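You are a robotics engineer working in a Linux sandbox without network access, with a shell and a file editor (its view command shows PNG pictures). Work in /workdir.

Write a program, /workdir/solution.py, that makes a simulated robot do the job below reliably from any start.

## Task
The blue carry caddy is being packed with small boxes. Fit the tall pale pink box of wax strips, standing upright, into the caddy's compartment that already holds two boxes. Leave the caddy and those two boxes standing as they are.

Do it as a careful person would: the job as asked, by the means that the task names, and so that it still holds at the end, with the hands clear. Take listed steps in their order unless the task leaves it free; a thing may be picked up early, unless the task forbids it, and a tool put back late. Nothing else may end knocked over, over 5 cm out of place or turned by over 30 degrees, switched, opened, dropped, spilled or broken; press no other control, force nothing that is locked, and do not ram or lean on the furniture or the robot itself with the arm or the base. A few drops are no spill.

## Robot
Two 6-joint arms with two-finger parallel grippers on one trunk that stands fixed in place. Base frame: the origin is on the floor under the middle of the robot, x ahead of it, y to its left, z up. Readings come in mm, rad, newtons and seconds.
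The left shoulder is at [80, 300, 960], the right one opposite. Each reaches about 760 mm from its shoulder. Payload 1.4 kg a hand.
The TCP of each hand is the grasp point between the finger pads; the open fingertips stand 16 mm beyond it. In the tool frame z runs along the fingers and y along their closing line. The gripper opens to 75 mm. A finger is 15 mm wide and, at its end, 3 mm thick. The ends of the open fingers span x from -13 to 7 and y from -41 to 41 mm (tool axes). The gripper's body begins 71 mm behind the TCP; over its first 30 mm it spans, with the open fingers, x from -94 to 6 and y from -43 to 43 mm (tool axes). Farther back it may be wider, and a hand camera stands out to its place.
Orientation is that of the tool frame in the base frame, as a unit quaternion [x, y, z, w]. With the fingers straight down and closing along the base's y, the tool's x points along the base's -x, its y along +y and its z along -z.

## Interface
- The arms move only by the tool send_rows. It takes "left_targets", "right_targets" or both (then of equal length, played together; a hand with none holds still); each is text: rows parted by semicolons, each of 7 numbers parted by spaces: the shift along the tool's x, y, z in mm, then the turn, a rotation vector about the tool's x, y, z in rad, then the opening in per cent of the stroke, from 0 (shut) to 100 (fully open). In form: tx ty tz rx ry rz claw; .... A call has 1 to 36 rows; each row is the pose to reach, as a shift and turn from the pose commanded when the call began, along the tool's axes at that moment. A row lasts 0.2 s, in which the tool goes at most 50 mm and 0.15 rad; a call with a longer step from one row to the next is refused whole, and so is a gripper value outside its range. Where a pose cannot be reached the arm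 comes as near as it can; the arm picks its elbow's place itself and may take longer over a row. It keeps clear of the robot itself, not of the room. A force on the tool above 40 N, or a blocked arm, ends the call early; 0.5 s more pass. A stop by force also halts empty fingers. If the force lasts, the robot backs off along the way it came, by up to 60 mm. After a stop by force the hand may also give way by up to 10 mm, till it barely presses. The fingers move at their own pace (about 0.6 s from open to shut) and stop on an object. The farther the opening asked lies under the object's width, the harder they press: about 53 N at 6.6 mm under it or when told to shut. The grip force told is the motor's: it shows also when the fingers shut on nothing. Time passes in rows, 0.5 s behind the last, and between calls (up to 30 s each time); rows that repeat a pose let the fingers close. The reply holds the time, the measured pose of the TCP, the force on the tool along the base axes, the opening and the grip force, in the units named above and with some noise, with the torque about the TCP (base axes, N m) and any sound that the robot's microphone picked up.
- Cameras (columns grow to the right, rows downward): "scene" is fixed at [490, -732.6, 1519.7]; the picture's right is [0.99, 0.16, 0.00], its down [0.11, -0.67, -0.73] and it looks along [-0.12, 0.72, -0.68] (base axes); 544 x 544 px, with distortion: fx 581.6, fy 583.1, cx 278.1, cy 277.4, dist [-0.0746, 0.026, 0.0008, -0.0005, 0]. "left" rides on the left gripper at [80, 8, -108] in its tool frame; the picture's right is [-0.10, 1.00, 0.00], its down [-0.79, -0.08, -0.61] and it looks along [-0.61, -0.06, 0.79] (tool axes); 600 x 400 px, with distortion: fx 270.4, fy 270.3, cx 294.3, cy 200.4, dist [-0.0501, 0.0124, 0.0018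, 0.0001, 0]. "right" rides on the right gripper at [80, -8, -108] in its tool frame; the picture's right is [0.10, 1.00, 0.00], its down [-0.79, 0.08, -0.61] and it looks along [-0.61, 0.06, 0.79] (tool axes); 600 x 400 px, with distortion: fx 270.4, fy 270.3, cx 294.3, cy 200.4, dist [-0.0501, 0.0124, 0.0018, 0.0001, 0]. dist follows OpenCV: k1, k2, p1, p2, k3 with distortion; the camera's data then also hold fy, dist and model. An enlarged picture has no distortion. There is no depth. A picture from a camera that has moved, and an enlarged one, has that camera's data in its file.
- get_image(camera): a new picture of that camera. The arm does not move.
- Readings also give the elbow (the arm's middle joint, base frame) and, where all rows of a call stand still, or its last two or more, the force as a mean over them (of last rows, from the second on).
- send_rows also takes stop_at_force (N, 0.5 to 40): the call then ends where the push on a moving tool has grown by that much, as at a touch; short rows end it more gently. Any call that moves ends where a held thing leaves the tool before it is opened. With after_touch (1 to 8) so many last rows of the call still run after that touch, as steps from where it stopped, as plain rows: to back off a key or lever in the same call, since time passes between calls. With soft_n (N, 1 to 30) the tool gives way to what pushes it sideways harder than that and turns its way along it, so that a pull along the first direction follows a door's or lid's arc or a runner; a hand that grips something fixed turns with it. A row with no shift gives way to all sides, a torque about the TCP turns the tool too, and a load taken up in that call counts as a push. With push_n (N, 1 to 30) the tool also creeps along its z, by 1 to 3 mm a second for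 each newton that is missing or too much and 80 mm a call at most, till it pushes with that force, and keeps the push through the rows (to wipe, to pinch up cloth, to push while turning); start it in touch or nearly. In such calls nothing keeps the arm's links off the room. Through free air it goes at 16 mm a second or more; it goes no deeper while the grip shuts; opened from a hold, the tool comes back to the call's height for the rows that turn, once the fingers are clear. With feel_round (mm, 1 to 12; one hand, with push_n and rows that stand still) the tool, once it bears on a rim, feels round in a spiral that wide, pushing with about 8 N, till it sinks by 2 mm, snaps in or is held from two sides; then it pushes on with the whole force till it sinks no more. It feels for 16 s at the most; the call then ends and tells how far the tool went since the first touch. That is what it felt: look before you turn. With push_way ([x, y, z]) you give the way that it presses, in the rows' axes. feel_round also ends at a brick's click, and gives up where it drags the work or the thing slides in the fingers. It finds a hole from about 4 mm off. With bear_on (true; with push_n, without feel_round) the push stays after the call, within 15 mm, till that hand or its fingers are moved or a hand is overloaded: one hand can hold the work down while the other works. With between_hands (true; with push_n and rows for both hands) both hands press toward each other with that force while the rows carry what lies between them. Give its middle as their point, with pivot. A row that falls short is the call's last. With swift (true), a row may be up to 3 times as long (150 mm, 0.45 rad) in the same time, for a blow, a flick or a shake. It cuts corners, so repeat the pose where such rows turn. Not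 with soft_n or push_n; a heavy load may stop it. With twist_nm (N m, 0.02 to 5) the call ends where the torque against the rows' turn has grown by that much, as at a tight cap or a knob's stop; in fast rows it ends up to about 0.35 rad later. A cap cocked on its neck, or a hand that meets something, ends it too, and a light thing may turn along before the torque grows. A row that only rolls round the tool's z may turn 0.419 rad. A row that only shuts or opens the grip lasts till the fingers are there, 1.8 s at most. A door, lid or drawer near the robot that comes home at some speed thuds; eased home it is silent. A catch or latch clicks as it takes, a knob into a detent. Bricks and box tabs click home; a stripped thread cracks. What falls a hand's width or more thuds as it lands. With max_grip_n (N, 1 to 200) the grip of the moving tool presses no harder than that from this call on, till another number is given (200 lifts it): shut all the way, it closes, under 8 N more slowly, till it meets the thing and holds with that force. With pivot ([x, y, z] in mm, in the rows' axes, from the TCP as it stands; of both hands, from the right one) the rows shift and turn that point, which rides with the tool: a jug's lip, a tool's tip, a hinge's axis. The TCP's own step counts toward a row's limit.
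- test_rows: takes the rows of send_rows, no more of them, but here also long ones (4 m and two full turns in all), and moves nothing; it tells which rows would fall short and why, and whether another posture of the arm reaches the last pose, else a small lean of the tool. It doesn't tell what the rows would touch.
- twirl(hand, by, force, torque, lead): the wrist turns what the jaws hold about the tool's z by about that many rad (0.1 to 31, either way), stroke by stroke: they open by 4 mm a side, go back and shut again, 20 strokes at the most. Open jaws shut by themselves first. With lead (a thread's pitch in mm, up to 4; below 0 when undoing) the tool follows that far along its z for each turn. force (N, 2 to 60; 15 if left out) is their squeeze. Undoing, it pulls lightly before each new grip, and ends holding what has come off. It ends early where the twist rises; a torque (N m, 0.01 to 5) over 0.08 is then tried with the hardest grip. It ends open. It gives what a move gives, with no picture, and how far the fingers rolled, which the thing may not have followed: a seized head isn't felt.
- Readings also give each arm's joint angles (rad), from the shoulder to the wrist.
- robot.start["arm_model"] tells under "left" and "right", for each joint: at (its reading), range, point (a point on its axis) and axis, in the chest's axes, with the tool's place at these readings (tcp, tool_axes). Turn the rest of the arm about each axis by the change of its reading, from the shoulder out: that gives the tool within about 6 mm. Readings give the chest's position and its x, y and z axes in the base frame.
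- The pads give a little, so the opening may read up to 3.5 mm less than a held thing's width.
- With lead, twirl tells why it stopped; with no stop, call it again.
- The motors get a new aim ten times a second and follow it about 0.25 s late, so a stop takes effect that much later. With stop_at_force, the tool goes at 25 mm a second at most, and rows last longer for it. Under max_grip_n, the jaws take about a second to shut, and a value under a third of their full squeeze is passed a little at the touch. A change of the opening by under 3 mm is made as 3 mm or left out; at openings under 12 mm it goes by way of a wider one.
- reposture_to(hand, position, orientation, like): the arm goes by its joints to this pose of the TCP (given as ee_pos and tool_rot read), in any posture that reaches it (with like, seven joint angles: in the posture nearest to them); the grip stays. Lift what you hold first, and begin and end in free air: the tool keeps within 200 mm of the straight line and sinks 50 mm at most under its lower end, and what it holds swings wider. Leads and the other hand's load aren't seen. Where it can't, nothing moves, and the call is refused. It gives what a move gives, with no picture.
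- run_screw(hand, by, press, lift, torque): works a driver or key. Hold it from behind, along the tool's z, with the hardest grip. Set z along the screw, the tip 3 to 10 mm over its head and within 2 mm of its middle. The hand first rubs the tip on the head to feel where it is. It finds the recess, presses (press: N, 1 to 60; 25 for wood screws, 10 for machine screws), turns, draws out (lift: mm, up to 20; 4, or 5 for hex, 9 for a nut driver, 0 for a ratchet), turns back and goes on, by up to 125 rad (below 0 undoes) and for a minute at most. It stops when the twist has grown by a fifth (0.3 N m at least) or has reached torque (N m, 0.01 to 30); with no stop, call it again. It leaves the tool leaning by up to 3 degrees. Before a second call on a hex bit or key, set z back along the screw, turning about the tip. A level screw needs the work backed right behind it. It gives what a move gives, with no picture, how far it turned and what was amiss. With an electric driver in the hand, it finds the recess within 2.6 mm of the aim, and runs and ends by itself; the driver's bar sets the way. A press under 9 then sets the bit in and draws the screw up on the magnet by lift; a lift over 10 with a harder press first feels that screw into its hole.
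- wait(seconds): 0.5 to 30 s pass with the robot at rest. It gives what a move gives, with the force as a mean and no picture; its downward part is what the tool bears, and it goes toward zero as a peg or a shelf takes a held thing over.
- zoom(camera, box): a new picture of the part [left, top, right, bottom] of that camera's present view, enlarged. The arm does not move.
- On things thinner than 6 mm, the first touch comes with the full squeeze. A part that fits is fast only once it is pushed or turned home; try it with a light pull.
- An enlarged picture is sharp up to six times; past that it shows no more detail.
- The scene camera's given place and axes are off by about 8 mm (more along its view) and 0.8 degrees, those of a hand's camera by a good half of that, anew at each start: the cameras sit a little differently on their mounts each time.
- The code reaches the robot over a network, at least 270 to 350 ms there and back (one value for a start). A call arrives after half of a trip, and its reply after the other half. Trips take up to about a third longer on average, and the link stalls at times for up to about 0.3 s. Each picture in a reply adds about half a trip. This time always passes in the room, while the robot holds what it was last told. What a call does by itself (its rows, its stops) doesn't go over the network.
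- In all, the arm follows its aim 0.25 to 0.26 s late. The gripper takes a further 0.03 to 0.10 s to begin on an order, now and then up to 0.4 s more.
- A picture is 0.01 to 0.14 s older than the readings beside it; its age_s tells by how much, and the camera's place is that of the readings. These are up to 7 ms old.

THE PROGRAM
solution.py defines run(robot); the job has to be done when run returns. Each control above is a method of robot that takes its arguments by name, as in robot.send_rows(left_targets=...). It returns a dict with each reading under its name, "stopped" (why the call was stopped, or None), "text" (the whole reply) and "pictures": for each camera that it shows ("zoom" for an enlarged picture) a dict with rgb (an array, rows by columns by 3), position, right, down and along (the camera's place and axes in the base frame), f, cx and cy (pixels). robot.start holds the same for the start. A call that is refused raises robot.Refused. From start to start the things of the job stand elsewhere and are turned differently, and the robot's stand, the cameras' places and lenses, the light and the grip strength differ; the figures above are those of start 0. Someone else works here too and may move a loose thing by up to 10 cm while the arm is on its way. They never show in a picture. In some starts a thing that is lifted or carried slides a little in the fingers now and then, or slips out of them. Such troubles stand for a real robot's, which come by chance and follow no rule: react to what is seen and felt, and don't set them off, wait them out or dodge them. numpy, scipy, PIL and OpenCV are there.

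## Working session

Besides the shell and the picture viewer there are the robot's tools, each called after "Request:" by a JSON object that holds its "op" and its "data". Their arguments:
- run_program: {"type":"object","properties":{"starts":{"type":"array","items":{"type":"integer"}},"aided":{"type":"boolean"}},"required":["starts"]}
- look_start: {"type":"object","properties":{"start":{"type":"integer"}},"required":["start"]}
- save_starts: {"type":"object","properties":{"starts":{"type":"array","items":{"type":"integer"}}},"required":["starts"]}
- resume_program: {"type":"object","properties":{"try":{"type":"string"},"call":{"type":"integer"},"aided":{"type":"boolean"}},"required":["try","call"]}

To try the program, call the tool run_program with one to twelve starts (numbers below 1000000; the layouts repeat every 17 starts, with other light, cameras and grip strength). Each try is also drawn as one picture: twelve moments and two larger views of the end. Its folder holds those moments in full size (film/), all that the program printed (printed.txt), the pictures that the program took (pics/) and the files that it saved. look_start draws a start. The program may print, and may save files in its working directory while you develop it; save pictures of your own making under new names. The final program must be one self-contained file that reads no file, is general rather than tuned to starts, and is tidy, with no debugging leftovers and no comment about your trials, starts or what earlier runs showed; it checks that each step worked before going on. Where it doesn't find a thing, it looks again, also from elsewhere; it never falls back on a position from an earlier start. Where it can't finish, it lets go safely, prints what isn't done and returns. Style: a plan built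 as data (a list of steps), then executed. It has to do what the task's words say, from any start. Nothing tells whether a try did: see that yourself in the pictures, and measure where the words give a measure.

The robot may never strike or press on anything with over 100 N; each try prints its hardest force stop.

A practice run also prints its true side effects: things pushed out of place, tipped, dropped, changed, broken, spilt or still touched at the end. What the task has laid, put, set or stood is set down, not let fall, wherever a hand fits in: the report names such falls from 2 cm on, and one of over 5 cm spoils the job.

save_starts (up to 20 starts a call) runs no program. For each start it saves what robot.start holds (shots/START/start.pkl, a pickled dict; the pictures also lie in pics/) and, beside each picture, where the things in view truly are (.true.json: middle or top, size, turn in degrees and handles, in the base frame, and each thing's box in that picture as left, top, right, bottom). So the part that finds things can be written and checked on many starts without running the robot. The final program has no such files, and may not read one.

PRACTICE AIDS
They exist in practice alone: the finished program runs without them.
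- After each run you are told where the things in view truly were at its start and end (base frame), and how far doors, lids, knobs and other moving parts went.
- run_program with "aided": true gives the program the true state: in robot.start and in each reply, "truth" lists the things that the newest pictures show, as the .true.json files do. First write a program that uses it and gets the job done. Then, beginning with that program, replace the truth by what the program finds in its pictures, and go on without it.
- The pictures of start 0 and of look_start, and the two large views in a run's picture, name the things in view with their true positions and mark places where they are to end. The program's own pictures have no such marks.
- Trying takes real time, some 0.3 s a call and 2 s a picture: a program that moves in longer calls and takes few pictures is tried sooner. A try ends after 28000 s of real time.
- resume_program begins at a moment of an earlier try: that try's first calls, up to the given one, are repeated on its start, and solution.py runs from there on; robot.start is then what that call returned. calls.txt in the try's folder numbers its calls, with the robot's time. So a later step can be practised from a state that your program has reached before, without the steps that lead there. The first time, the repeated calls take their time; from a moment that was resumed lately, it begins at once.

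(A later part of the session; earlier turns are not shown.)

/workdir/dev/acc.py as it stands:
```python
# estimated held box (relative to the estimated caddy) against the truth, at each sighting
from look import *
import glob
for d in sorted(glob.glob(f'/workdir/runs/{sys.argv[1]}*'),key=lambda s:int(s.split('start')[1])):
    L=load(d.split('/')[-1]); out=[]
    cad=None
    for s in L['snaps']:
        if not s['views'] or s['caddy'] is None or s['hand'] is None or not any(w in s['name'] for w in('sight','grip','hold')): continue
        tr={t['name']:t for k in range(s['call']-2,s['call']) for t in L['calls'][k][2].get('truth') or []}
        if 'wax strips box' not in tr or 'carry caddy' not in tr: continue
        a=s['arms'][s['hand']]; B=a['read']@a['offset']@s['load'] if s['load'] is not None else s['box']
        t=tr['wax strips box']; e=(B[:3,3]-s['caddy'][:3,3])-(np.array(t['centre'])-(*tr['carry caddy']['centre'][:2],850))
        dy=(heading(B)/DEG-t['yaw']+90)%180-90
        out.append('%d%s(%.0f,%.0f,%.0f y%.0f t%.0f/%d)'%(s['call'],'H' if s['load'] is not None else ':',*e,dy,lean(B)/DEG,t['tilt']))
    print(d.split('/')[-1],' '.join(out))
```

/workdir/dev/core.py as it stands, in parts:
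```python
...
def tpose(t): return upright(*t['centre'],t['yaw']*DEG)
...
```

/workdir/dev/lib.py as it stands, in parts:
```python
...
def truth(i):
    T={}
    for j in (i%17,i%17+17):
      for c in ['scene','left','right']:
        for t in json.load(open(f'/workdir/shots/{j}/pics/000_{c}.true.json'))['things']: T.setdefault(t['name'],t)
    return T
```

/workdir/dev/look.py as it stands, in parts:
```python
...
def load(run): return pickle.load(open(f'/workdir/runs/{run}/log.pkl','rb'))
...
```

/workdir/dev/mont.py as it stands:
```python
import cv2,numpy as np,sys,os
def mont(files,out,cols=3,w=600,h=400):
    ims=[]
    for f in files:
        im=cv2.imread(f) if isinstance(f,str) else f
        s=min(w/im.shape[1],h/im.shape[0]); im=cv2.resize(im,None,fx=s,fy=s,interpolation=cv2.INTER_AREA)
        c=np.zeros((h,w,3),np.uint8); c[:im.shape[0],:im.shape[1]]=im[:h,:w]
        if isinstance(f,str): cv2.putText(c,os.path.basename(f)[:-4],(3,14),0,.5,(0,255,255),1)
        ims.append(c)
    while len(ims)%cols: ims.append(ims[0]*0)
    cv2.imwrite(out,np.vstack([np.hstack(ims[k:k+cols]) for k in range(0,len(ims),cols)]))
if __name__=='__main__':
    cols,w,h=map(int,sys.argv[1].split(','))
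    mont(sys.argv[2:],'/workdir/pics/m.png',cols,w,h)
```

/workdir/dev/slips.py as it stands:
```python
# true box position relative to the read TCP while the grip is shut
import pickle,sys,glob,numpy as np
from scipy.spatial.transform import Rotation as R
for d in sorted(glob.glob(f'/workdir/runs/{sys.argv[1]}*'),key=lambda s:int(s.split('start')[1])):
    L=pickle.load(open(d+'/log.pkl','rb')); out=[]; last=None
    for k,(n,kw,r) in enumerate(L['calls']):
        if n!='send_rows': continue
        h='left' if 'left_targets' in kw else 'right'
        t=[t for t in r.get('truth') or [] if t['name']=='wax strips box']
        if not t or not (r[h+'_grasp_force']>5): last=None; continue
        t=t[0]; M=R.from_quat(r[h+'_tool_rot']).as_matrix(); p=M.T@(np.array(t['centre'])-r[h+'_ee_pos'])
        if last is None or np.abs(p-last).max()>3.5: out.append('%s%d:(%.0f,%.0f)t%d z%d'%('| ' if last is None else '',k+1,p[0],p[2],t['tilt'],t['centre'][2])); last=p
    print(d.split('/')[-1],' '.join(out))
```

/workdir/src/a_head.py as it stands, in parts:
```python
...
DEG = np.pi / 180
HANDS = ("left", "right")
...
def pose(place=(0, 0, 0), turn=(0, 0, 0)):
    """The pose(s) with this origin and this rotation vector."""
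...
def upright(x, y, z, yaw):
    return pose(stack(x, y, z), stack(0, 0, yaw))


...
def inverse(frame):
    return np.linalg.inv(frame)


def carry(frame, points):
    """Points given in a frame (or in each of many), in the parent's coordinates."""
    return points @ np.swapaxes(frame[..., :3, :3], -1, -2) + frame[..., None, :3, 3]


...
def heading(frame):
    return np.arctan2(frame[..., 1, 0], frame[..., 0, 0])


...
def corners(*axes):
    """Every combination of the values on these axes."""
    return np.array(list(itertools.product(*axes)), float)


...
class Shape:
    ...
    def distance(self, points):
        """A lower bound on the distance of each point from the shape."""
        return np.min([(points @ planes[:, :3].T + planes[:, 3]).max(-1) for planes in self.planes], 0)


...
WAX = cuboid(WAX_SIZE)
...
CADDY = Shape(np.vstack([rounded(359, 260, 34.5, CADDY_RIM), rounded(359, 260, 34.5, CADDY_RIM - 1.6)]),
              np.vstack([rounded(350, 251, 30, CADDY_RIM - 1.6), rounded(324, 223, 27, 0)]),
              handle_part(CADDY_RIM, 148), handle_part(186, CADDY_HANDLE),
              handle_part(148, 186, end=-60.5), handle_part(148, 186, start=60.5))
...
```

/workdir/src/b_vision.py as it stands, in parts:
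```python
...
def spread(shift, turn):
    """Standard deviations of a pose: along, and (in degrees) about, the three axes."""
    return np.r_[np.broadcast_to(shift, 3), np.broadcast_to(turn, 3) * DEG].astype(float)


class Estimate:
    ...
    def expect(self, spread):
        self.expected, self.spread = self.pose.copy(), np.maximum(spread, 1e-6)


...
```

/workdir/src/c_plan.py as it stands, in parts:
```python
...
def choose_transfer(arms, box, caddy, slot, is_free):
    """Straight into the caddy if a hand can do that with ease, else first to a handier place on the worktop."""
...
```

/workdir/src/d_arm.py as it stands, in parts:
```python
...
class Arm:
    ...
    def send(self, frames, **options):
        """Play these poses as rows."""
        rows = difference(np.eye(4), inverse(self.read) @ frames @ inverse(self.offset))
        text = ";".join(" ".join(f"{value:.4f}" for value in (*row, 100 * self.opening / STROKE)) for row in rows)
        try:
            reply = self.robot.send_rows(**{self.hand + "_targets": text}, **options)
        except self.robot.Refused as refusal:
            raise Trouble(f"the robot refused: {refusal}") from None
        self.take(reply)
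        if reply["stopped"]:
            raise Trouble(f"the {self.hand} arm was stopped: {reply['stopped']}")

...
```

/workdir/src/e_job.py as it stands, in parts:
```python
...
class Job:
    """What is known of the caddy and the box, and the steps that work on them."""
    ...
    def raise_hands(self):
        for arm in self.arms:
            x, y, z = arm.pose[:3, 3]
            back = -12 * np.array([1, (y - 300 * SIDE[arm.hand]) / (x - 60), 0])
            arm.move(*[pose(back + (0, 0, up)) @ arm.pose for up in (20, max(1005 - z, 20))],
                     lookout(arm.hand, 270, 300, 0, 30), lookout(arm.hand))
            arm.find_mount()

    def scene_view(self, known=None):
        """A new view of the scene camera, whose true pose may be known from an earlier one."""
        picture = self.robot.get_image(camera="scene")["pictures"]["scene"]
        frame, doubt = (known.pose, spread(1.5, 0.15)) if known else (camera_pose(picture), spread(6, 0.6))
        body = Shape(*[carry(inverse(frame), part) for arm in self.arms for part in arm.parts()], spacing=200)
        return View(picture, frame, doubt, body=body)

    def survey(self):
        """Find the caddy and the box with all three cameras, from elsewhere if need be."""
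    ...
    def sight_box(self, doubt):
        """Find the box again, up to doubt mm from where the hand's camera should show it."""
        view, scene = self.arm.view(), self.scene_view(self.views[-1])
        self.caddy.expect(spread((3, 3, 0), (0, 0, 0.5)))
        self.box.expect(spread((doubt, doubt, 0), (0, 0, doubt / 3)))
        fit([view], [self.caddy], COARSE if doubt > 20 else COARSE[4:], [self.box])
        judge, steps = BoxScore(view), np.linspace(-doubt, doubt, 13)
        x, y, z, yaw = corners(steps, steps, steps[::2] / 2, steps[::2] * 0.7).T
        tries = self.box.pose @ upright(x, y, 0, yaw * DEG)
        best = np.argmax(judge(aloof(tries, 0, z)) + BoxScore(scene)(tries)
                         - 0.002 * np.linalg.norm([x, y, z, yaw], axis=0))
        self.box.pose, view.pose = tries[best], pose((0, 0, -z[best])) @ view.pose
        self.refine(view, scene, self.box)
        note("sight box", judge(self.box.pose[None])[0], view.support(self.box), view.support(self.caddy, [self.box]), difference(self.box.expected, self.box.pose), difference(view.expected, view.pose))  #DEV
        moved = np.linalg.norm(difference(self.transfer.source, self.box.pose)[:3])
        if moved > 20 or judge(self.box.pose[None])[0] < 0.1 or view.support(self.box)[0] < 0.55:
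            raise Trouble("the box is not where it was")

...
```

Request:
{"op": "run_program", "data": {"starts": [50,44,52,34,57,58], "aided": true}}

```text
start 50: the program ran to its end; ended at 97 s after 53 calls; force stops 0; side effects: none; picture: runs/013_start50/film.png
truly, at the start (base frame, mm): wax strips box middle [453.0, 171.0, 917.0], turned 159.0 degrees; caddy top [413.0, -120.0, 854.0], turned -90.0 degrees; spray bottle middle [470.0, 450.0, 985.0], turned -90.0 degrees; cotton buds box middle [413.0, -230.0, 896.0], turned -90.0 degrees; contact lenses box middle [525.0, 160.0, 875.0], turned -90.0 degrees; tumble dryer water tank middle [336.0, 128.0, 768.0], slid to 0.0 (shut 0.0, open 200.0); carry caddy middle [472.0, -120.0, 955.0], turned -90.0 degrees; cotton buds box middle [413.0, -10.0, 896.0], turned -90.0 degrees; washing machine program dial middle [274.0, 585.0, 776.0], turned to 0.0 degrees (shut 0.0, open 315.0); tumble dryer program dial middle [254.0, -55.0, 776.0], turned to 0.0 degrees (shut 0.0, open 315.0)
truly, at the end (base frame, mm): wax strips box middle [413.0, -119.0, 921.0], turned 160.0 degrees; spray bottle trigger middle [470.0, 487.0, 1075.0], turned to -0.0 degrees (shut 0.0, open 20.0); cotton buds box middle [414.0, -230.0, 896.0], turned -90.0 degrees; spray bottle middle [470.0, 450.0, 985.0], turned -90.0 degrees; carry caddy middle [472.0, -120.0, 955.0], turned -90.0 degrees; cotton buds box middle [414.0, -10.0, 896.0], turned -90.0 degrees; washing machine power button middle [282.0, 430.0, 760.0], slid to -0.0 (shut 0.0, open 2.0); washing machine start button middle [282.0, 325.0, 760.0], slid to -0.0 (shut 0.0, open 2.0); tumble dryer program dial middle [254.0, -55.0,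 776.0], turned to 0.0 degrees (shut 0.0, open 315.0); washing machine program dial middle [274.0, 585.0, 776.0], turned to 0.0 degrees (shut 0.0, open 315.0); contact lenses box middle [525.0, 160.0, 875.0], turned -90.0 degrees; tumble dryer water tank middle [336.0, 128.0, 768.0], slid to 0.0 (shut 0.0, open 200.0)
truly, parts that move: tumble dryer water tank slides from 0 (shut) to 200 (open) mm: 0 at the start, 0 to 0 on the way, 0 at the end; washing machine program dial turns from 0 (shut) to 315 (open) degrees: 0 at the start, 0 to 0 on the way, 0 at the end; tumble dryer program dial turns from 0 (shut) to 315 (open) degrees: 0 at the start, 0 to 0 on the way, 0 at the end; tumble dryer start button slides from 0 (shut) to 2 (open) mm: -0 at the start, -0 to -0 on the way, -0 at the end; tumble dryer power button slides from 0 (shut) to 2 (open) mm: -0 at the start, -0 to -0 on the way, -0 at the end; spray bottle trigger turns from 0 (shut) to 20 (open) degrees: -0 at the start, -0 to -0 on the way, -0 at the end; washing machine start button slides from 0 (shut) to 2 (open) mm: -0 at the start, -0 to -0 on the way, -0 at the end; washing machine power button slides from 0 (shut) to 2 (open) mm: -0 at the start, -0 to -0 on the way, -0 at the end
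Done: the box of wax strips stands between the two boxes in the caddy.

start 44: the program ran to its end; ended at 157 s after 84 calls; force stops 0; side effects: none; picture: runs/013_start44/film.png
truly, at the start (base frame, mm): wax strips box middle [360.0, 231.0, 917.0], turned -69.0 degrees; washing machine start button middle [332.0, 375.0, 760.0], slid to -0.0 (shut 0.0, open 2.0); tumble dryer water tank middle [386.0, 178.0, 768.0], slid to 0.0 (shut 0.0, open 200.0); contact lenses box middle [547.0, 210.0, 875.0], turned -90.0 degrees; tumble dryer start button middle [312.0, -265.0, 760.0], slid to -0.0 (shut 0.0, open 2.0); washing machine power button middle [332.0, 480.0, 760.0], slid to -0.0 (shut 0.0, open 2.0); cotton buds box middle [435.0, -180.0, 896.0], turned -90.0 degrees; spray bottle middle [520.0, 500.0, 985.0], turned -90.0 degrees; cotton buds box middle [435.0, 40.0, 896.0], turned -90.0 degrees; tumble dryer power button middle [312.0, -160.0, 760.0], slid to -0.0 (shut 0.0, open 2.0); tumble dryer program dial middle [304.0, -5.0, 776.0], turned to 0.0 degrees (shut 0.0, open 315.0); carry caddy middle [494.0, -70.0, 955.0], turned -90.0 degrees
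truly, at the end (base frame, mm): wax strips box middle [439.0, -72.0, 921.0], turned 0.0 degrees; cotton buds box middle [435.0, -180.0, 896.0], turned -90.0 degrees; spray bottle trigger middle [520.0, 537.0, 1075.0], turned to -0.0 degrees (shut 0.0, open 20.0); spray bottle middle [520.0, 500.0, 985.0], turned -90.0 degrees; carry caddy middle [494.0, -70.0, 955.0], turned -90.0 degrees; washing machine start button middle [332.0, 375.0, 760.0], slid to -0.0 (shut 0.0, open 2.0); washing machine power button middle [332.0, 480.0, 760.0], slid to -0.0 (shut 0.0, open 2.0); cotton buds box middle [435.0, 40.0, 896.0], turned -90.0 degrees; tumble dryer program dial middle [304.0, -5.0, 776.0], turned to 0.0 degrees (shut 0.0, open 315.0); contact lenses box middle [547.0, 210.0, 875.0], turned -90.0 degrees; tumble dryer water tank middle [386.0, 178.0, 768.0], slid to 0.0 (shut 0.0, open 200.0); washing machine program dial middle [324.0, 635.0, 776.0], turned to 0.0 degrees (shut 0.0, open 315.0)
truly, parts that move: washing machine start button slides from 0 (shut) to 2 (open) mm: -0 at the start, -0 to -0 on the way, -0 at the end; tumble dryer water tank slides from 0 (shut) to 200 (open) mm: 0 at the start, 0 to 0 on the way, 0 at the end; tumble dryer start button slides from 0 (shut) to 2 (open) mm: -0 at the start, -0 to -0 on the way, -0 at the end; washing machine power button slides from 0 (shut) to 2 (open) mm: -0 at the start, -0 to -0 on the way, -0 at the end; tumble dryer power button slides from 0 (shut) to 2 (open) mm: -0 at the start, -0 to -0 on the way, -0 at the end; tumble dryer program dial turns from 0 (shut) to 315 (open) degrees: 0 at the start, 0 to 0 on the way, 0 at the end; spray bottle trigger turns from 0 (shut) to 20 (open) degrees: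 -0 at the start, -0 to -0 on the way, -0 at the end; washing machine program dial turns from 0 (shut) to 315 (open) degrees: 0 at the start, 0 to 0 on the way, 0 at the end
Done: the box of wax strips stands between the two boxes in the caddy.

start 52: the program ran to its end; ended at 92 s after 48 calls; force stops 0; side effects: none; picture: runs/013_start52/film.png
truly, at the start (base frame, mm): wax strips box middle [418.0, 120.0, 917.0], turned 69.0 degrees; tumble dryer start button middle [262.0, -315.0, 760.0], slid to -0.0 (shut 0.0, open 2.0); tumble dryer power button middle [262.0, -210.0, 760.0], slid to -0.0 (shut 0.0, open 2.0); spray bottle middle [470.0, 450.0, 985.0], turned -90.0 degrees; tumble dryer water tank middle [336.0, 128.0, 768.0], slid to 0.0 (shut 0.0, open 200.0); cotton buds box middle [534.0, -230.0, 896.0], turned -90.0 degrees; tumble dryer program dial middle [254.0, -55.0, 776.0], turned to 0.0 degrees (shut 0.0, open 315.0); contact lenses box middle [646.0, 160.0, 875.0], turned -90.0 degrees; cotton buds box middle [534.0, -10.0, 896.0], turned -90.0 degrees; carry caddy middle [593.0, -120.0, 955.0], turned -90.0 degrees
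truly, at the end (base frame, mm): wax strips box middle [541.0, -116.0, 921.0], turned 19.0 degrees; spray bottle trigger middle [470.0, 487.0, 1075.0], turned to -0.0 degrees (shut 0.0, open 20.0); spray bottle middle [470.0, 450.0, 985.0], turned -90.0 degrees; cotton buds box middle [535.0, -230.0, 896.0], turned -90.0 degrees; washing machine start button middle [282.0, 325.0, 760.0], slid to -0.0 (shut 0.0, open 2.0); washing machine power button middle [282.0, 430.0, 760.0], slid to -0.0 (shut 0.0, open 2.0); tumble dryer power button middle [262.0, -210.0, 760.0], slid to -0.0 (shut 0.0, open 2.0); tumble dryer start button middle [262.0, -315.0, 760.0], slid to -0.0 (shut 0.0, open 2.0); tumble dryer program dial middle [254.0, -55.0, 776.0], turned to 0.0 degrees (shut 0.0, open 315.0); washing machine program dial middle [274.0, 585.0, 776.0], turned to 0.0 degrees (shut 0.0, open 315.0); carry caddy middle [593.0, -120.0, 955.0], turned -90.0 degrees; cotton buds box middle [535.0, -10.0, 896.0], turned -90.0 degrees; tumble dryer water tank middle [336.0, 128.0, 768.0], slid to 0.0 (shut 0.0, open 200.0)
truly, parts that move: tumble dryer start button slides from 0 (shut) to 2 (open) mm: -0 at the start, -0 to -0 on the way, -0 at the end; tumble dryer power button slides from 0 (shut) to 2 (open) mm: -0 at the start, -0 to -0 on the way, -0 at the end; tumble dryer water tank slides from 0 (shut) to 200 (open) mm: 0 at the start, 0 to 0 on the way, 0 at the end; tumble dryer program dial turns from 0 (shut) to 315 (open) degrees: 0 at the start, 0 to 0 on the way, 0 at the end; spray bottle trigger turns from 0 (shut) to 20 (open) degrees: -0 at the start, -0 to -0 on the way, -0 at the end; washing machine start button slides from 0 (shut) to 2 (open) mm: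 -0 at the start, -0 to -0 on the way, -0 at the end; washing machine power button slides from 0 (shut) to 2 (open) mm: -0 at the start, -0 to -0 on the way, -0 at the end; washing machine program dial turns from 0 (shut) to 315 (open) degrees: 0 at the start, 0 to 0 on the way, 0 at the end
Done: the box of wax strips stands between the two boxes in the caddy.

start 34: the program ran to its end; ended at 89 s after 49 calls; force stops 0; side effects: none; picture: runs/013_start34/film.png
truly, at the start (base frame, mm): wax strips box middle [411.0, 9.0, 917.0], turned 164.0 degrees; caddy top [541.0, -201.0, 854.0], turned -90.0 degrees; tumble dryer start button middle [312.0, -315.0, 760.0], slid to -0.0 (shut 0.0, open 2.0); washing machine start button middle [332.0, 325.0, 760.0], slid to -0.0 (shut 0.0, open 2.0); tumble dryer power button middle [312.0, -210.0, 760.0], slid to -0.0 (shut 0.0, open 2.0); washing machine power button middle [332.0, 430.0, 760.0], slid to -0.0 (shut 0.0, open 2.0); spray bottle middle [520.0, 450.0, 985.0], turned -90.0 degrees; tumble dryer water tank middle [386.0, 128.0, 768.0], slid to 0.0 (shut 0.0, open 200.0); cotton buds box middle [541.0, -311.0, 896.0], turned -90.0 degrees; tumble dryer program dial middle [304.0, -55.0, 776.0], turned to 0.0 degrees (shut 0.0, open 315.0); spray bottle trigger middle [520.0, 487.0, 1075.0], turned to -0.0 degrees (shut 0.0, open 20.0); carry caddy middle [600.0, -201.0, 955.0], turned -90.0 degrees; cotton buds box middle [541.0, -91.0, 896.0], turned -90.0 degrees; contact lenses box middle [653.0, 79.0, 875.0], turned -90.0 degrees
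truly, at the end (base frame, mm): wax strips box middle [545.0, -199.0, 921.0], turned 179.0 degrees; caddy top [541.0, -201.0, 854.0], turned -90.0 degrees; spray bottle trigger middle [520.0, 487.0, 1075.0], turned to -0.0 degrees (shut 0.0, open 20.0); spray bottle middle [520.0, 450.0, 985.0], turned -90.0 degrees; tumble dryer power button middle [312.0, -210.0, 760.0], slid to -0.0 (shut 0.0, open 2.0); cotton buds box middle [541.0, -311.0, 896.0], turned -90.0 degrees; washing machine start button middle [332.0, 325.0, 760.0], slid to -0.0 (shut 0.0, open 2.0); washing machine power button middle [332.0, 430.0, 760.0], slid to -0.0 (shut 0.0, open 2.0); tumble dryer start button middle [312.0, -315.0, 760.0], slid to -0.0 (shut 0.0, open 2.0); cotton buds box middle [541.0, -91.0, 896.0], turned -90.0 degrees; tumble dryer program dial middle [304.0, -55.0, 776.0], turned to 0.0 degrees (shut 0.0, open 315.0); carry caddy middle [600.0, -201.0, 955.0], turned -90.0 degrees; washing machine program dial middle [324.0, 585.0, 776.0], turned to 0.0 degrees (shut 0.0, open 315.0); tumble dryer water tank middle [386.0, 128.0, 768.0], slid to 0.0 (shut 0.0, open 200.0)
truly, parts that move: tumble dryer start button slides from 0 (shut) to 2 (open) mm: -0 at the start, -0 to -0 on the way, -0 at the end; washing machine start button slides from 0 (shut) to 2 (open) mm: -0 at the start, -0 to -0 on the way, -0 at the end; tumble dryer power button slides from 0 (shut) to 2 (open) mm: -0 at the start, -0 to -0 on the way, -0 at the end; washing machine power button slides from 0 (shut) to 2 (open) mm: -0 at the start, -0 to -0 on the way, -0 at the end; tumble dryer water tank slides from 0 (shut) to 200 (open) mm: 0 at the start, 0 to 0 on the way, 0 at the end; tumble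 dryer program dial turns from 0 (shut) to 315 (open) degrees: 0 at the start, 0 to 0 on the way, 0 at the end; spray bottle trigger turns from 0 (shut) to 20 (open) degrees: -0 at the start, -0 to -0 on the way, -0 at the end; washing machine program dial turns from 0 (shut) to 315 (open) degrees: 0 at the start, 0 to 0 on the way, 0 at the end
Done: the box of wax strips stands between the two boxes in the caddy.

start 57: the program ran to its end; ended at 93 s after 51 calls; force stops 0; side effects: none; picture: runs/013_start57/film.png
truly, at the start (base frame, mm): wax strips box middle [438.0, 98.0, 917.0], turned -108.0 degrees; washing machine start button middle [382.0, 325.0, 760.0], slid to -0.0 (shut 0.0, open 2.0); tumble dryer start button middle [362.0, -315.0, 760.0], slid to -0.0 (shut 0.0, open 2.0); tumble dryer power button middle [362.0, -210.0, 760.0], slid to -0.0 (shut 0.0, open 2.0); washing machine power button middle [382.0, 430.0, 760.0], slid to -0.0 (shut 0.0, open 2.0); cotton buds box middle [591.0, -294.0, 896.0], turned -90.0 degrees; tumble dryer water tank middle [436.0, 128.0, 768.0], slid to 0.0 (shut 0.0, open 200.0); spray bottle middle [570.0, 450.0, 985.0], turned -90.0 degrees; tumble dryer program dial middle [354.0, -55.0, 776.0], turned to 0.0 degrees (shut 0.0, open 315.0); carry caddy middle [650.0, -184.0, 955.0], turned -90.0 degrees; cotton buds box middle [591.0, -74.0, 896.0], turned -90.0 degrees; contact lenses box middle [703.0, 96.0, 875.0], turned -90.0 degrees
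truly, at the end (base frame, mm): wax strips box middle [592.0, -183.0, 921.0], turned 179.0 degrees; spray bottle trigger middle [570.0, 487.0, 1075.0], turned to -0.0 degrees (shut 0.0, open 20.0); spray bottle middle [570.0, 450.0, 985.0], turned -90.0 degrees; tumble dryer power button middle [362.0, -210.0, 760.0], slid to -0.0 (shut 0.0, open 2.0); washing machine start button middle [382.0, 325.0, 760.0], slid to -0.0 (shut 0.0, open 2.0); washing machine power button middle [382.0, 430.0, 760.0], slid to -0.0 (shut 0.0, open 2.0); tumble dryer start button middle [362.0, -315.0, 760.0], slid to -0.0 (shut 0.0, open 2.0); tumble dryer program dial middle [354.0, -55.0, 776.0], turned to 0.0 degrees (shut 0.0, open 315.0); cotton buds box middle [592.0, -294.0, 896.0], turned -90.0 degrees; washing machine program dial middle [374.0, 585.0, 776.0], turned to 0.0 degrees (shut 0.0, open 315.0); cotton buds box middle [592.0, -74.0, 896.0], turned -90.0 degrees; carry caddy middle [650.0, -184.0, 955.0], turned -90.0 degrees; tumble dryer water tank middle [436.0, 128.0, 768.0], slid to 0.0 (shut 0.0, open 200.0)
truly, parts that move: washing machine start button slides from 0 (shut) to 2 (open) mm: -0 at the start, -0 to -0 on the way, -0 at the end; tumble dryer start button slides from 0 (shut) to 2 (open) mm: -0 at the start, -0 to -0 on the way, -0 at the end; tumble dryer power button slides from 0 (shut) to 2 (open) mm: -0 at the start, -0 to -0 on the way, -0 at the end; washing machine power button slides from 0 (shut) to 2 (open) mm: -0 at the start, -0 to -0 on the way, -0 at the end; tumble dryer water tank slides from 0 (shut) to 200 (open) mm: 0 at the start, 0 to 0 on the way, 0 at the end; tumble dryer program dial turns from 0 (shut) to 315 (open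) degrees: 0 at the start, 0 to 0 on the way, 0 at the end; spray bottle trigger turns from 0 (shut) to 20 (open) degrees: -0 at the start, -0 to -0 on the way, -0 at the end; washing machine program dial turns from 0 (shut) to 315 (open) degrees: 0 at the start, 0 to 0 on the way, 0 at the end
Done: the box of wax strips stands between the two boxes in the caddy.

start 58: the program ran to its end; ended at 94 s after 49 calls; force stops 0; side effects: none; picture: runs/013_start58/film.png
truly, at the start (base frame, mm): wax strips box middle [508.0, 28.0, 917.0], turned 34.0 degrees; caddy top [651.0, -170.0, 854.0], turned -90.0 degrees; washing machine start button middle [332.0, 275.0, 760.0], slid to -0.0 (shut 0.0, open 2.0); tumble dryer power button middle [312.0, -260.0, 760.0], slid to -0.0 (shut 0.0, open 2.0); washing machine power button middle [332.0, 380.0, 760.0], slid to -0.0 (shut 0.0, open 2.0); spray bottle middle [520.0, 400.0, 985.0], turned -90.0 degrees; tumble dryer program dial middle [304.0, -105.0, 776.0], turned to 0.0 degrees (shut 0.0, open 315.0); tumble dryer water tank middle [386.0, 78.0, 768.0], slid to 0.0 (shut 0.0, open 200.0); cotton buds box middle [651.0, -280.0, 896.0], turned -90.0 degrees; washing machine program dial middle [324.0, 535.0, 776.0], turned to 0.0 degrees (shut 0.0, open 315.0); carry caddy middle [710.0, -170.0, 955.0], turned -90.0 degrees; cotton buds box middle [651.0, -60.0, 896.0], turned -90.0 degrees; contact lenses box middle [763.0, 110.0, 875.0], turned -90.0 degrees; squeegee middle [600.0, 650.0, 862.0], turned -90.0 degrees; washing machine soap drawer middle [415.0, 716.0, 770.0], slid to 0.0 (shut 0.0, open 200.0)
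truly, at the end (base frame, mm): wax strips box middle [655.0, -170.0, 921.0], turned 0.0 degrees; caddy top [652.0, -170.0, 854.0], turned -90.0 degrees; spray bottle trigger middle [520.0, 437.0, 1075.0], turned to -0.0 degrees (shut 0.0, open 20.0); spray bottle middle [520.0, 400.0, 985.0], turned -90.0 degrees; washing machine power button middle [332.0, 380.0, 760.0], slid to -0.0 (shut 0.0, open 2.0); tumble dryer power button middle [312.0, -260.0, 760.0], slid to -0.0 (shut 0.0, open 2.0); tumble dryer program dial middle [304.0, -105.0, 776.0], turned to 0.0 degrees (shut 0.0, open 315.0); washing machine start button middle [332.0, 275.0, 760.0], slid to -0.0 (shut 0.0, open 2.0); washing machine program dial middle [324.0, 535.0, 776.0], turned to 0.0 degrees (shut 0.0, open 315.0); tumble dryer start button middle [312.0, -365.0, 760.0], slid to -0.0 (shut 0.0, open 2.0); cotton buds box middle [652.0, -280.0, 896.0], turned -90.0 degrees
truly, parts that move: washing machine start button slides from 0 (shut) to 2 (open) mm: -0 at the start, -0 to -0 on the way, -0 at the end; tumble dryer power button slides from 0 (shut) to 2 (open) mm: -0 at the start, -0 to -0 on the way, -0 at the end; washing machine power button slides from 0 (shut) to 2 (open) mm: -0 at the start, -0 to -0 on the way, -0 at the end; tumble dryer program dial turns from 0 (shut) to 315 (open) degrees: 0 at the start, 0 to 0 on the way, 0 at the end; tumble dryer water tank slides from 0 (shut) to 200 (open) mm: 0 at the start, 0 to 0 on the way, 0 at the end; washing machine program dial turns from 0 (shut) to 315 (open) degrees: 0 at the start, 0 to 0 on the way, 0 at the end; washing machine soap drawer slides from 0 (shut) to 200 (open) mm: 0 at the start, 0 to 0 on the way, 0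 at the end; tumble dryer start button slides from 0 (shut) to 2 (open) mm: -0 at the start, -0 to -0 on the way, -0 at the end
Done: the box of wax strips stands between the two boxes in the caddy.
```

```bash
cd /workdir/dev; python acc.py 013; python slips.py 013; python look.py 013_start44 48 76
```

```text
013_start34 17:(-2,-1,0 y2 t0/0) 20:(-1,-1,0 y-0 t0/0) 23:(-1,-0,0 y1 t0/0) 26H(-0,-2,-5 y0 t0/0) 29H(-2,-2,-6 y-0 t2/1) 32H(1,-3,-8 y1 t6/7) 35H(2,-2,-7 y1 t2/1) 39H(2,-3,-5 y1 t2/0)
013_start44 19:(-1,-1,0 y1 t0/0) 22:(-0,-2,0 y0 t0/0) 25:(-1,-2,0 y-0 t0/0) 28H(-1,-1,-1 y0 t2/0) 31H(0,-2,-1 y0 t1/3) 34H(-2,-0,-1 y1 t4/4) 51:(-5,1,0 y0 t0/0) 54:(-4,-1,0 y0 t0/0) 57:(-5,-2,0 y0 t0/0) 60H(-2,-4,-4 y1 t1/0) 63H(-2,-4,-2 y1 t4/2) 66H(1,-3,-3 y1 t4/4) 69H(2,-2,-2 y1 t0/1) 72H(1,-2,-3 y1 t1/1)
013_start50 19:(-0,-2,0 y-1 t0/0) 22:(-0,-2,0 y-1 t0/0) 26:(-0,-2,0 y-1 t0/0) 29H(1,-1,-2 y-1 t1/0) 32H(-1,-2,1 y-0 t0/1) 35H(0,0,-2 y-1 t5/5) 38H(3,-1,1 y0 t6/3) 41H(4,-0,-1 y-0 t3/2)
013_start52 17:(-1,-0,0 y1 t0/0) 20:(-1,0,0 y1 t0/0) 23:(-1,0,0 y1 t0/0) 26H(-1,1,-0 y-0 t1/1) 29H(-0,-1,-1 y-1 t1/0) 32H(-0,-1,-2 y0 t2/2) 35H(1,-1,-2 y1 t0/1) 38H(2,-2,-1 y1 t1/1)
013_start57 17:(-1,0,1 y1 t0/0) 20:(-1,-0,1 y1 t0/0) 25:(-0,-1,1 y0 t0/0) 29H(0,-1,-0 y0 t0/0) 32H(3,-1,-3 y0 t1/1) 35H(1,-2,-1 y1 t4/3) 38H(2,-2,-1 y2 t0/0) 41H(3,-2,0 y1 t2/2)
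013_start58 17:(3,1,0 y-0 t0/0) 20:(4,2,0 y0 t0/0) 23:(4,0,0 y-0 t0/0) 28H(5,2,-2 y-1 t1/0) 31H(4,2,-0 y-1 t3/3) 34H(0,-1,-2 y0 t1/1) 37H(-0,-2,-1 y0 t3/2) 40H(1,-1,-1 y-0 t1/1)
013_start34 | 24:(13,16)t0 z918 30:(21,16)t7 z1063
013_start44 | 26:(14,26)t0 z918 32:(18,27)t4 z947 | 58:(20,20)t0 z918
013_start50 | 27:(28,13)t0 z918 33:(41,24)t4 z1057 39:(45,28)t2 z980 42:(45,30)t1 z924
013_start52 | 24:(27,21)t1 z918 30:(27,24)t2 z1063
013_start57 | 27:(31,15)t0 z918 33:(29,20)t3 z1074 45:(29,21)t2 z922
013_start58 | 26:(42,9)t0 z918 29:(47,16)t3 z1054 38:(50,21)t1 z972
```

View /workdir/pics/m.png

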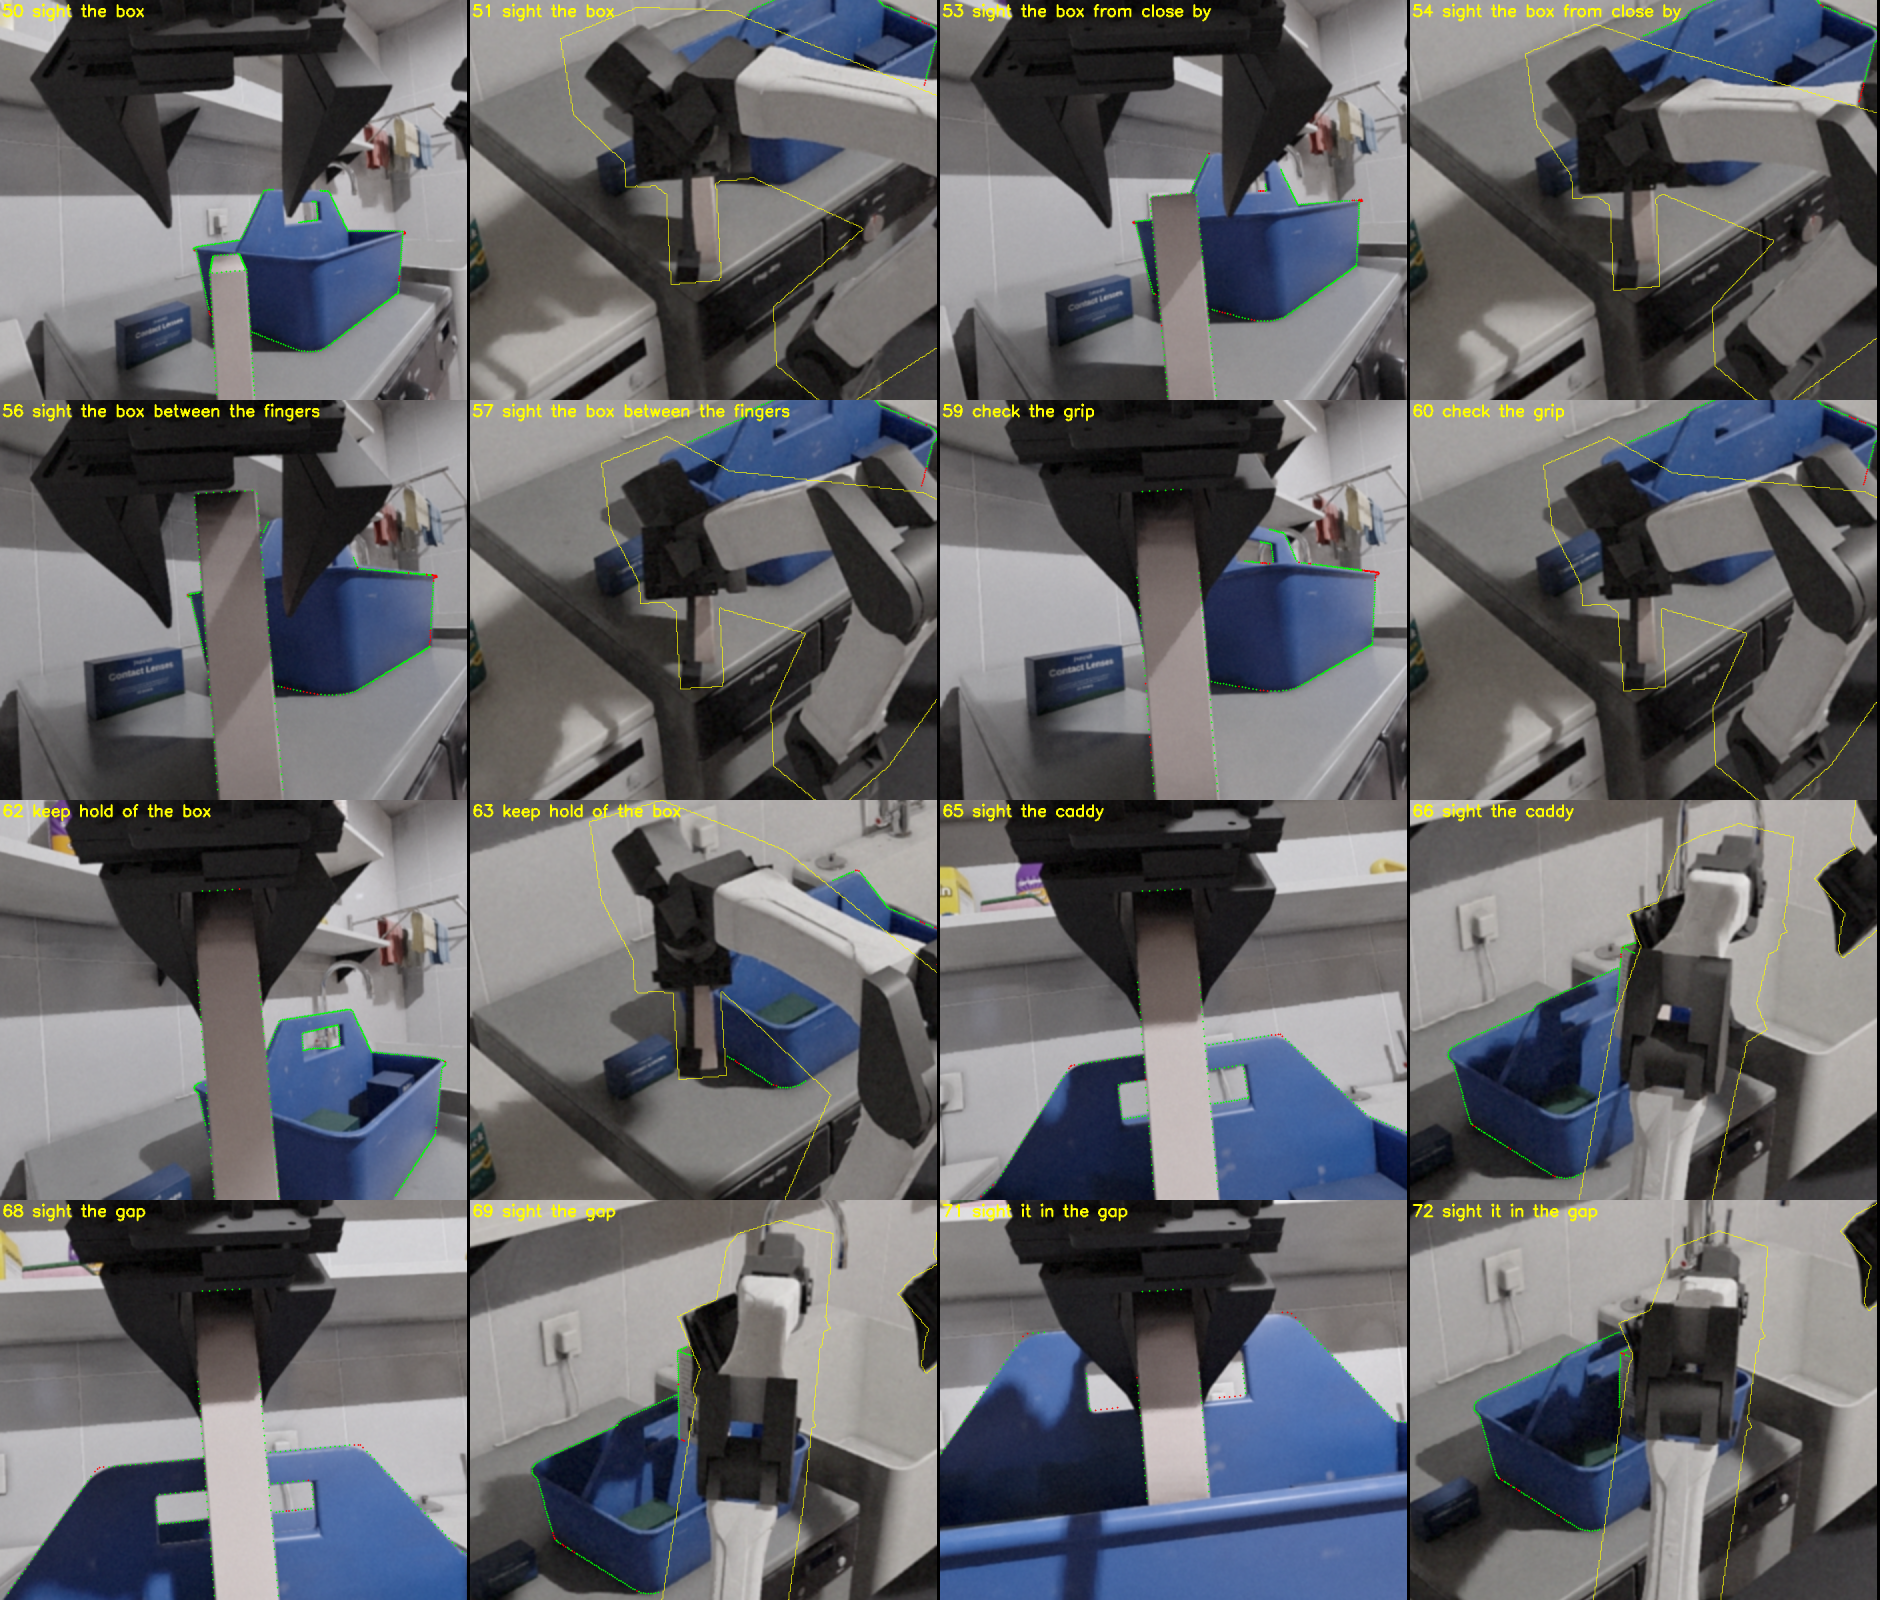

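```bash
cd /workdir; cat > dev/ed.py <<'E'
class Ed:
    def __init__(s,p): s.p='/workdir/'+p; s.t=open(s.p).read()
    def __enter__(s): return s
    def __exit__(s,e,*a):
        if e is None: open(s.p,'w').write(s.t)
    def rep(s,a,b,n=1):
        assert s.t.count(a)==n,(s.t.count(a),a); s.t=s.t.replace(a,b)
    def span(s,a,b,new):
        i=s.t.index(a); j=s.t.index(b,i) if b else len(s.t); s.t=s.t[:i]+new+s.t[j:]
E
cd dev; python - <<'E'
from ed import Ed
with Ed('src/e_job.py') as e:
    e.rep("self.box.expect(spread((doubt, doubt, 0), (0, 0, doubt / 3)))","self.box.expect(spread((4, 4, 0), (0, 0, 2)))")
    e.rep("- 0.002 * np.linalg","- 0.004 * np.linalg")
E
cat > t15.py <<'E'
# replay the first survey of logged runs with the present code
from look import *
import glob,time
NOTES=[]
def note(*a): NOTES.append(a)
import core; core.note=note
class Fake:
    class Refused(Exception): pass
    def __init__(s,L): s.start=L['start']; s.calls=L['calls']; s.used=set()
    def nxt(s,ok):
        for k,c in enumerate(s.calls):
            if k not in s.used and ok(c): s.used.add(k); return c[2]
    def get_image(s,camera): return s.nxt(lambda c:c[0]=='get_image' and c[1]['camera']==camera)
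    def send_rows(s,**kw):
        h=[k for k in kw if k.endswith('targets')][0]; return s.nxt(lambda c:c[0]=='send_rows' and h in c[1])
seen=set()
for d in sorted(glob.glob('/workdir/runs/0[01]*_*/log.pkl'))[::-1]:
    name=d.split('/')[-2]; st=int(name.split('start')[1])
    if st in seen or int(name[:3])<8 or st%2!=int(sys.argv[1]): continue
    seen.add(st); L=load(name); job=Job(Fake(L)); NOTES.clear()
    try: job.raise_hands(); job.survey()
    except Exception as ex: print(name,'EXC',repr(ex)[:80]); continue
    tr={t['name']:t for t in truth(st%17)} if isinstance(truth(st%17),list) else truth(st%17); t=tr['wax strips box']
    e=(job.box.pose[:2,3]-job.caddy.pose[:2,3])-(np.array(t['centre'][:2])-tr['carry caddy']['centre'][:2]); dy=(heading(job.box.pose)/DEG-t['yaw']+90)%180-90
    print('%d: e%.0f y%.0f c%.2f b%.2f n%d'%(st,np.linalg.norm(e),dy,NOTES[-2][1],NOTES[-1][1],len(NOTES)//2),end=' | ',flush=True)
E
python t15.py 0 > /tmp/s0.txt 2>&1 & python t15.py 1 > /tmp/s1.txt 2>&1; wait; cat /tmp/s0.txt /tmp/s1.txt
```

```text
58: e4 y-1 c0.85 b0.92 n1 | 52: e1 y1 c0.90 b1.03 n1 | 50: e1 y-1 c0.96 b1.00 n1 | 44: e2 y0 c0.87 b1.33 n1 | 34: e2 y2 c0.91 b0.75 n1 | 46: e2 y-2 c0.81 b1.15 n1 | 56: e1 y1 c0.94 b0.87 n1 | 54: e2 y-0 c0.94 b1.30 n1 | 48: e2 y1 c0.87 b1.00 n1 | 42: e1 y1 c0.90 b0.83 n1 | 40: e3 y1 c0.92 b1.15 n1 | 38: e2 y0 c0.96 b1.30 n1 | 36: e2 y1 c0.87 b0.68 n1 | 28: e1 y1 c0.95 b1.12 n1 | 24: e2 y-0 c0.91 b1.02 n1 | 26: e2 y0 c0.80 b1.29 n1 | 20: e2 y-1 c0.75 b1.26 n1 | 18: e2 y-0 c0.78 b0.87 n1 | 57: e1 y1 c0.96 b0.72 n1 | 53: e1 y0 c0.89 b0.97 n1 | 51: e3 y1 c0.92 b1.26 n1 | 49: e3 y0 c0.90 b0.99 n1 | 47: e4 y1 c0.93 b0.99 n1 | 45: e1 y2 c0.93 b0.79 n1 | 43: e1 y0 c0.94 b1.26 n1 | 41: e2 y-0 c0.92 b1.00 n1 | 39: e0 y1 c0.94 b1.07 n1 | 37: e2 y-0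 c0.91 b1.44 n1 | 35: e0 y1 c0.87 b0.99 n1 | 23: e2 y0 c0.90 b1.11 n1 | 21: e2 y-0 c0.75 b1.24 n1 | 17: e1 y0 c0.77 b1.02 n1 | 
```

```bash
cd /workdir/dev; cat t6.py; cat t4.py
```

```text
from core import *
import time
from multiprocessing import Pool
slot=pose((0,-59,71.5))
def one(k):
    rng=np.random.default_rng(k); i=k%17
    arms=[types.SimpleNamespace(hand=h,offset=pose(rng.normal(0,5,3),rng.normal(0,2*DEG,3))) for h in HANDS]
    T=truth(i); box=tpose(T['wax strips box']); caddy=upright(*T['carry caddy']['centre'][:2],850,-np.pi/2)
    moved=k>=85
    while moved:
        a=rng.uniform(0,7); r=rng.uniform(40,100); b=pose((r*np.cos(a),r*np.sin(a),0))@box@upright(0,0,0,rng.uniform(-.6,.6))
        if CADDY.distance(carry(inverse(caddy)@b,WAX.skeleton)).min()>15 and b[0,3]>330 and b[1,3]<330: box=b; break
    b,m=choose_transfer(arms,box,caddy,slot,lambda p:True)
    return k,i,box[:2,3].round(),round(heading(box)/DEG),round(float(b.ease),2),round(float(m),2),b.into_caddy
R=Pool(2).map(one,range(85+136))
for part in (R[:85],R[85:]):
    print('direct',np.mean([bool(r[-1]) for r in part]),'low:',[(r[1],*r[2].astype(int).tolist(),r[3],r[4],r[5]) for r in part if min(r[4],r[5])<.25])
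from core import *
import time
arms=[types.SimpleNamespace(hand=h,offset=np.eye(4)) for h in HANDS]; slot=pose((0,-59,71.5))
d=lambda b:'%.2f %s'%(b.ease,b.arm and (b.arm.hand[0],round(heading(b.source)/DEG),round(180-lean(b.grip)/DEG),int(b.stand_off[1]),round(67.5-b.grip[2,3]),round(heading(b.target)/DEG),'in' if b.into_caddy else (b.target-b.source)[:2,3].round().tolist()))
for i in range(17):
    T=truth(i); box=tpose(T['wax strips box']); caddy=upright(*T['carry caddy']['centre'][:2],850,-np.pi/2); t0=time.time()
    b=choose_transfer(arms,box,caddy,slot,lambda p:True)
    print(i,box[:2,3],caddy[:2,3],d(b),'' if b.into_caddy or not b.arm else d(choose_transfer(arms,b.target,caddy,slot,lambda p:True)),'%.1fs'%(time.time()-t0))
```

```bash
cd /workdir/dev; cat > t6.py <<'E'
# chains of transfers for displaced boxes and for mixed layouts
from core import *
import time
from multiprocessing import Pool
slot=pose((0,-59,71.5))
def one(k):
    rng=np.random.default_rng(k); i=k%17
    arms=[types.SimpleNamespace(hand=h,offset=pose(rng.normal(0,5,3),rng.normal(0,2*DEG,3))) for h in HANDS]
    T=truth(i); box=tpose(T['wax strips box']); c=T['carry caddy']['centre'][:2]; caddy=upright(*c,850,-np.pi/2); kind=k//85
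    lens=np.array(c)+(53,280)
    def free(p): return np.hypot(*np.maximum(np.abs(carry(p,corners((-45,0,45),(-20,20),(0,)))[:,:2]-lens)-(14,42),0).T).min()>0
    while kind:
        a=rng.uniform(0,7); r=rng.uniform(40,100)
        if kind==1: b=pose((r*np.cos(a),r*np.sin(a),0))@box@upright(0,0,0,rng.uniform(-.6,.6))
        else: b=upright(rng.uniform(360,550),c[1]+rng.uniform(195,345),917.5,a)
        if CADDY.distance(carry(inverse(caddy)@b,WAX.skeleton)).min()>15 and b[0,3]>330 and b[1,3]<330 and free(b): box=b; break
    b0=box; E=[]
    for n in range(4):
        b=choose_transfer(arms,box,caddy,slot,free); E.append(round(float(b.ease),2))
        if not b.arm or b.into_caddy: break
        box=b.target
    return k,i,c,b0[:2,3].round(),round(heading(b0)/DEG)%180,E,bool(b.into_caddy)
t0=time.time(); R=Pool(2).map(one,range(255)); print(time.time()-t0)
for part in (R[:85],R[85:170],R[170:]):
    print('steps',np.bincount([len(r[5]) for r in part]),'fail',sum(not r[6] for r in part),'low:',[(r[1],*r[3].astype(int).tolist(),r[4],r[5]) for r in part if min(r[5])<.2 or not r[6]])
E
python t6.py
```

```text
169.48553276062012
steps [ 0 67 18] fail 0 low: []
steps [ 0 68 17] fail 16 low: [(10, 335, 312, 122, [0.15, 0.91]), (11, 496, 259, 97, [0.11, 0.85]), (10, 438, 272, 144, [0.0]), (14, 504, 291, 115, [0.0]), (15, 537, 121, 51, [0.2, 0.08]), (5, 584, 184, 35, [0.0]), (8, 511, 71, 50, [0.0]), (10, 434, 256, 141, [0.1]), (11, 466, 154, 98, [0.0]), (16, 520, 237, 140, [0.0]), (3, 427, 303, 138, [0.0]), (5, 604, 109, 0, [0.0]), (10, 410, 276, 133, [0.07]), (11, 501, 204, 98, [0.0]), (13, 626, 121, 0, [0.0]), (14, 485, 297, 154, [0.0]), (1, 482, 100, 35, [0.0]), (3, 427, 294, 145, [0.0]), (9, 471, 310, 1, [0.0]), (10, 382, 319, 103, [0.0]), (11, 495, 150, 98, [0.0])]
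steps [ 0 61 24] fail 12 low: [(6, 543, 156, 78, [0.0]), (10, 519, 174, 165, [0.05]), (12, 545, 201, 130, [0.0]), (15, 534, 109, 0, [0.02, 0.02]), (16, 454, 124, 61, [0.0]), (3, 484, 120, 70, [0.18]), (11, 465, 111, 32, [0.04]), (12, 537, 208, 91, [0.0]), (2, 455, 39, 28, [0.0]), (4, 469, 170, 105, [0.0]), (9, 487, 187, 118, [0.06, 0.85]), (10, 434, 257, 105, [0.0]), (12, 443, 247, 136, [0.0]), (13, 524, 45, 69, [0.0]), (14, 414, 265, 131, [0.05]), (3, 532, 193, 63, [0.53, 0.17]), (4, 541, 248, 112, [0.0]), (14, 505, 248, 116, [0.0]), (15, 505, 191, 106, [0.0])]
```

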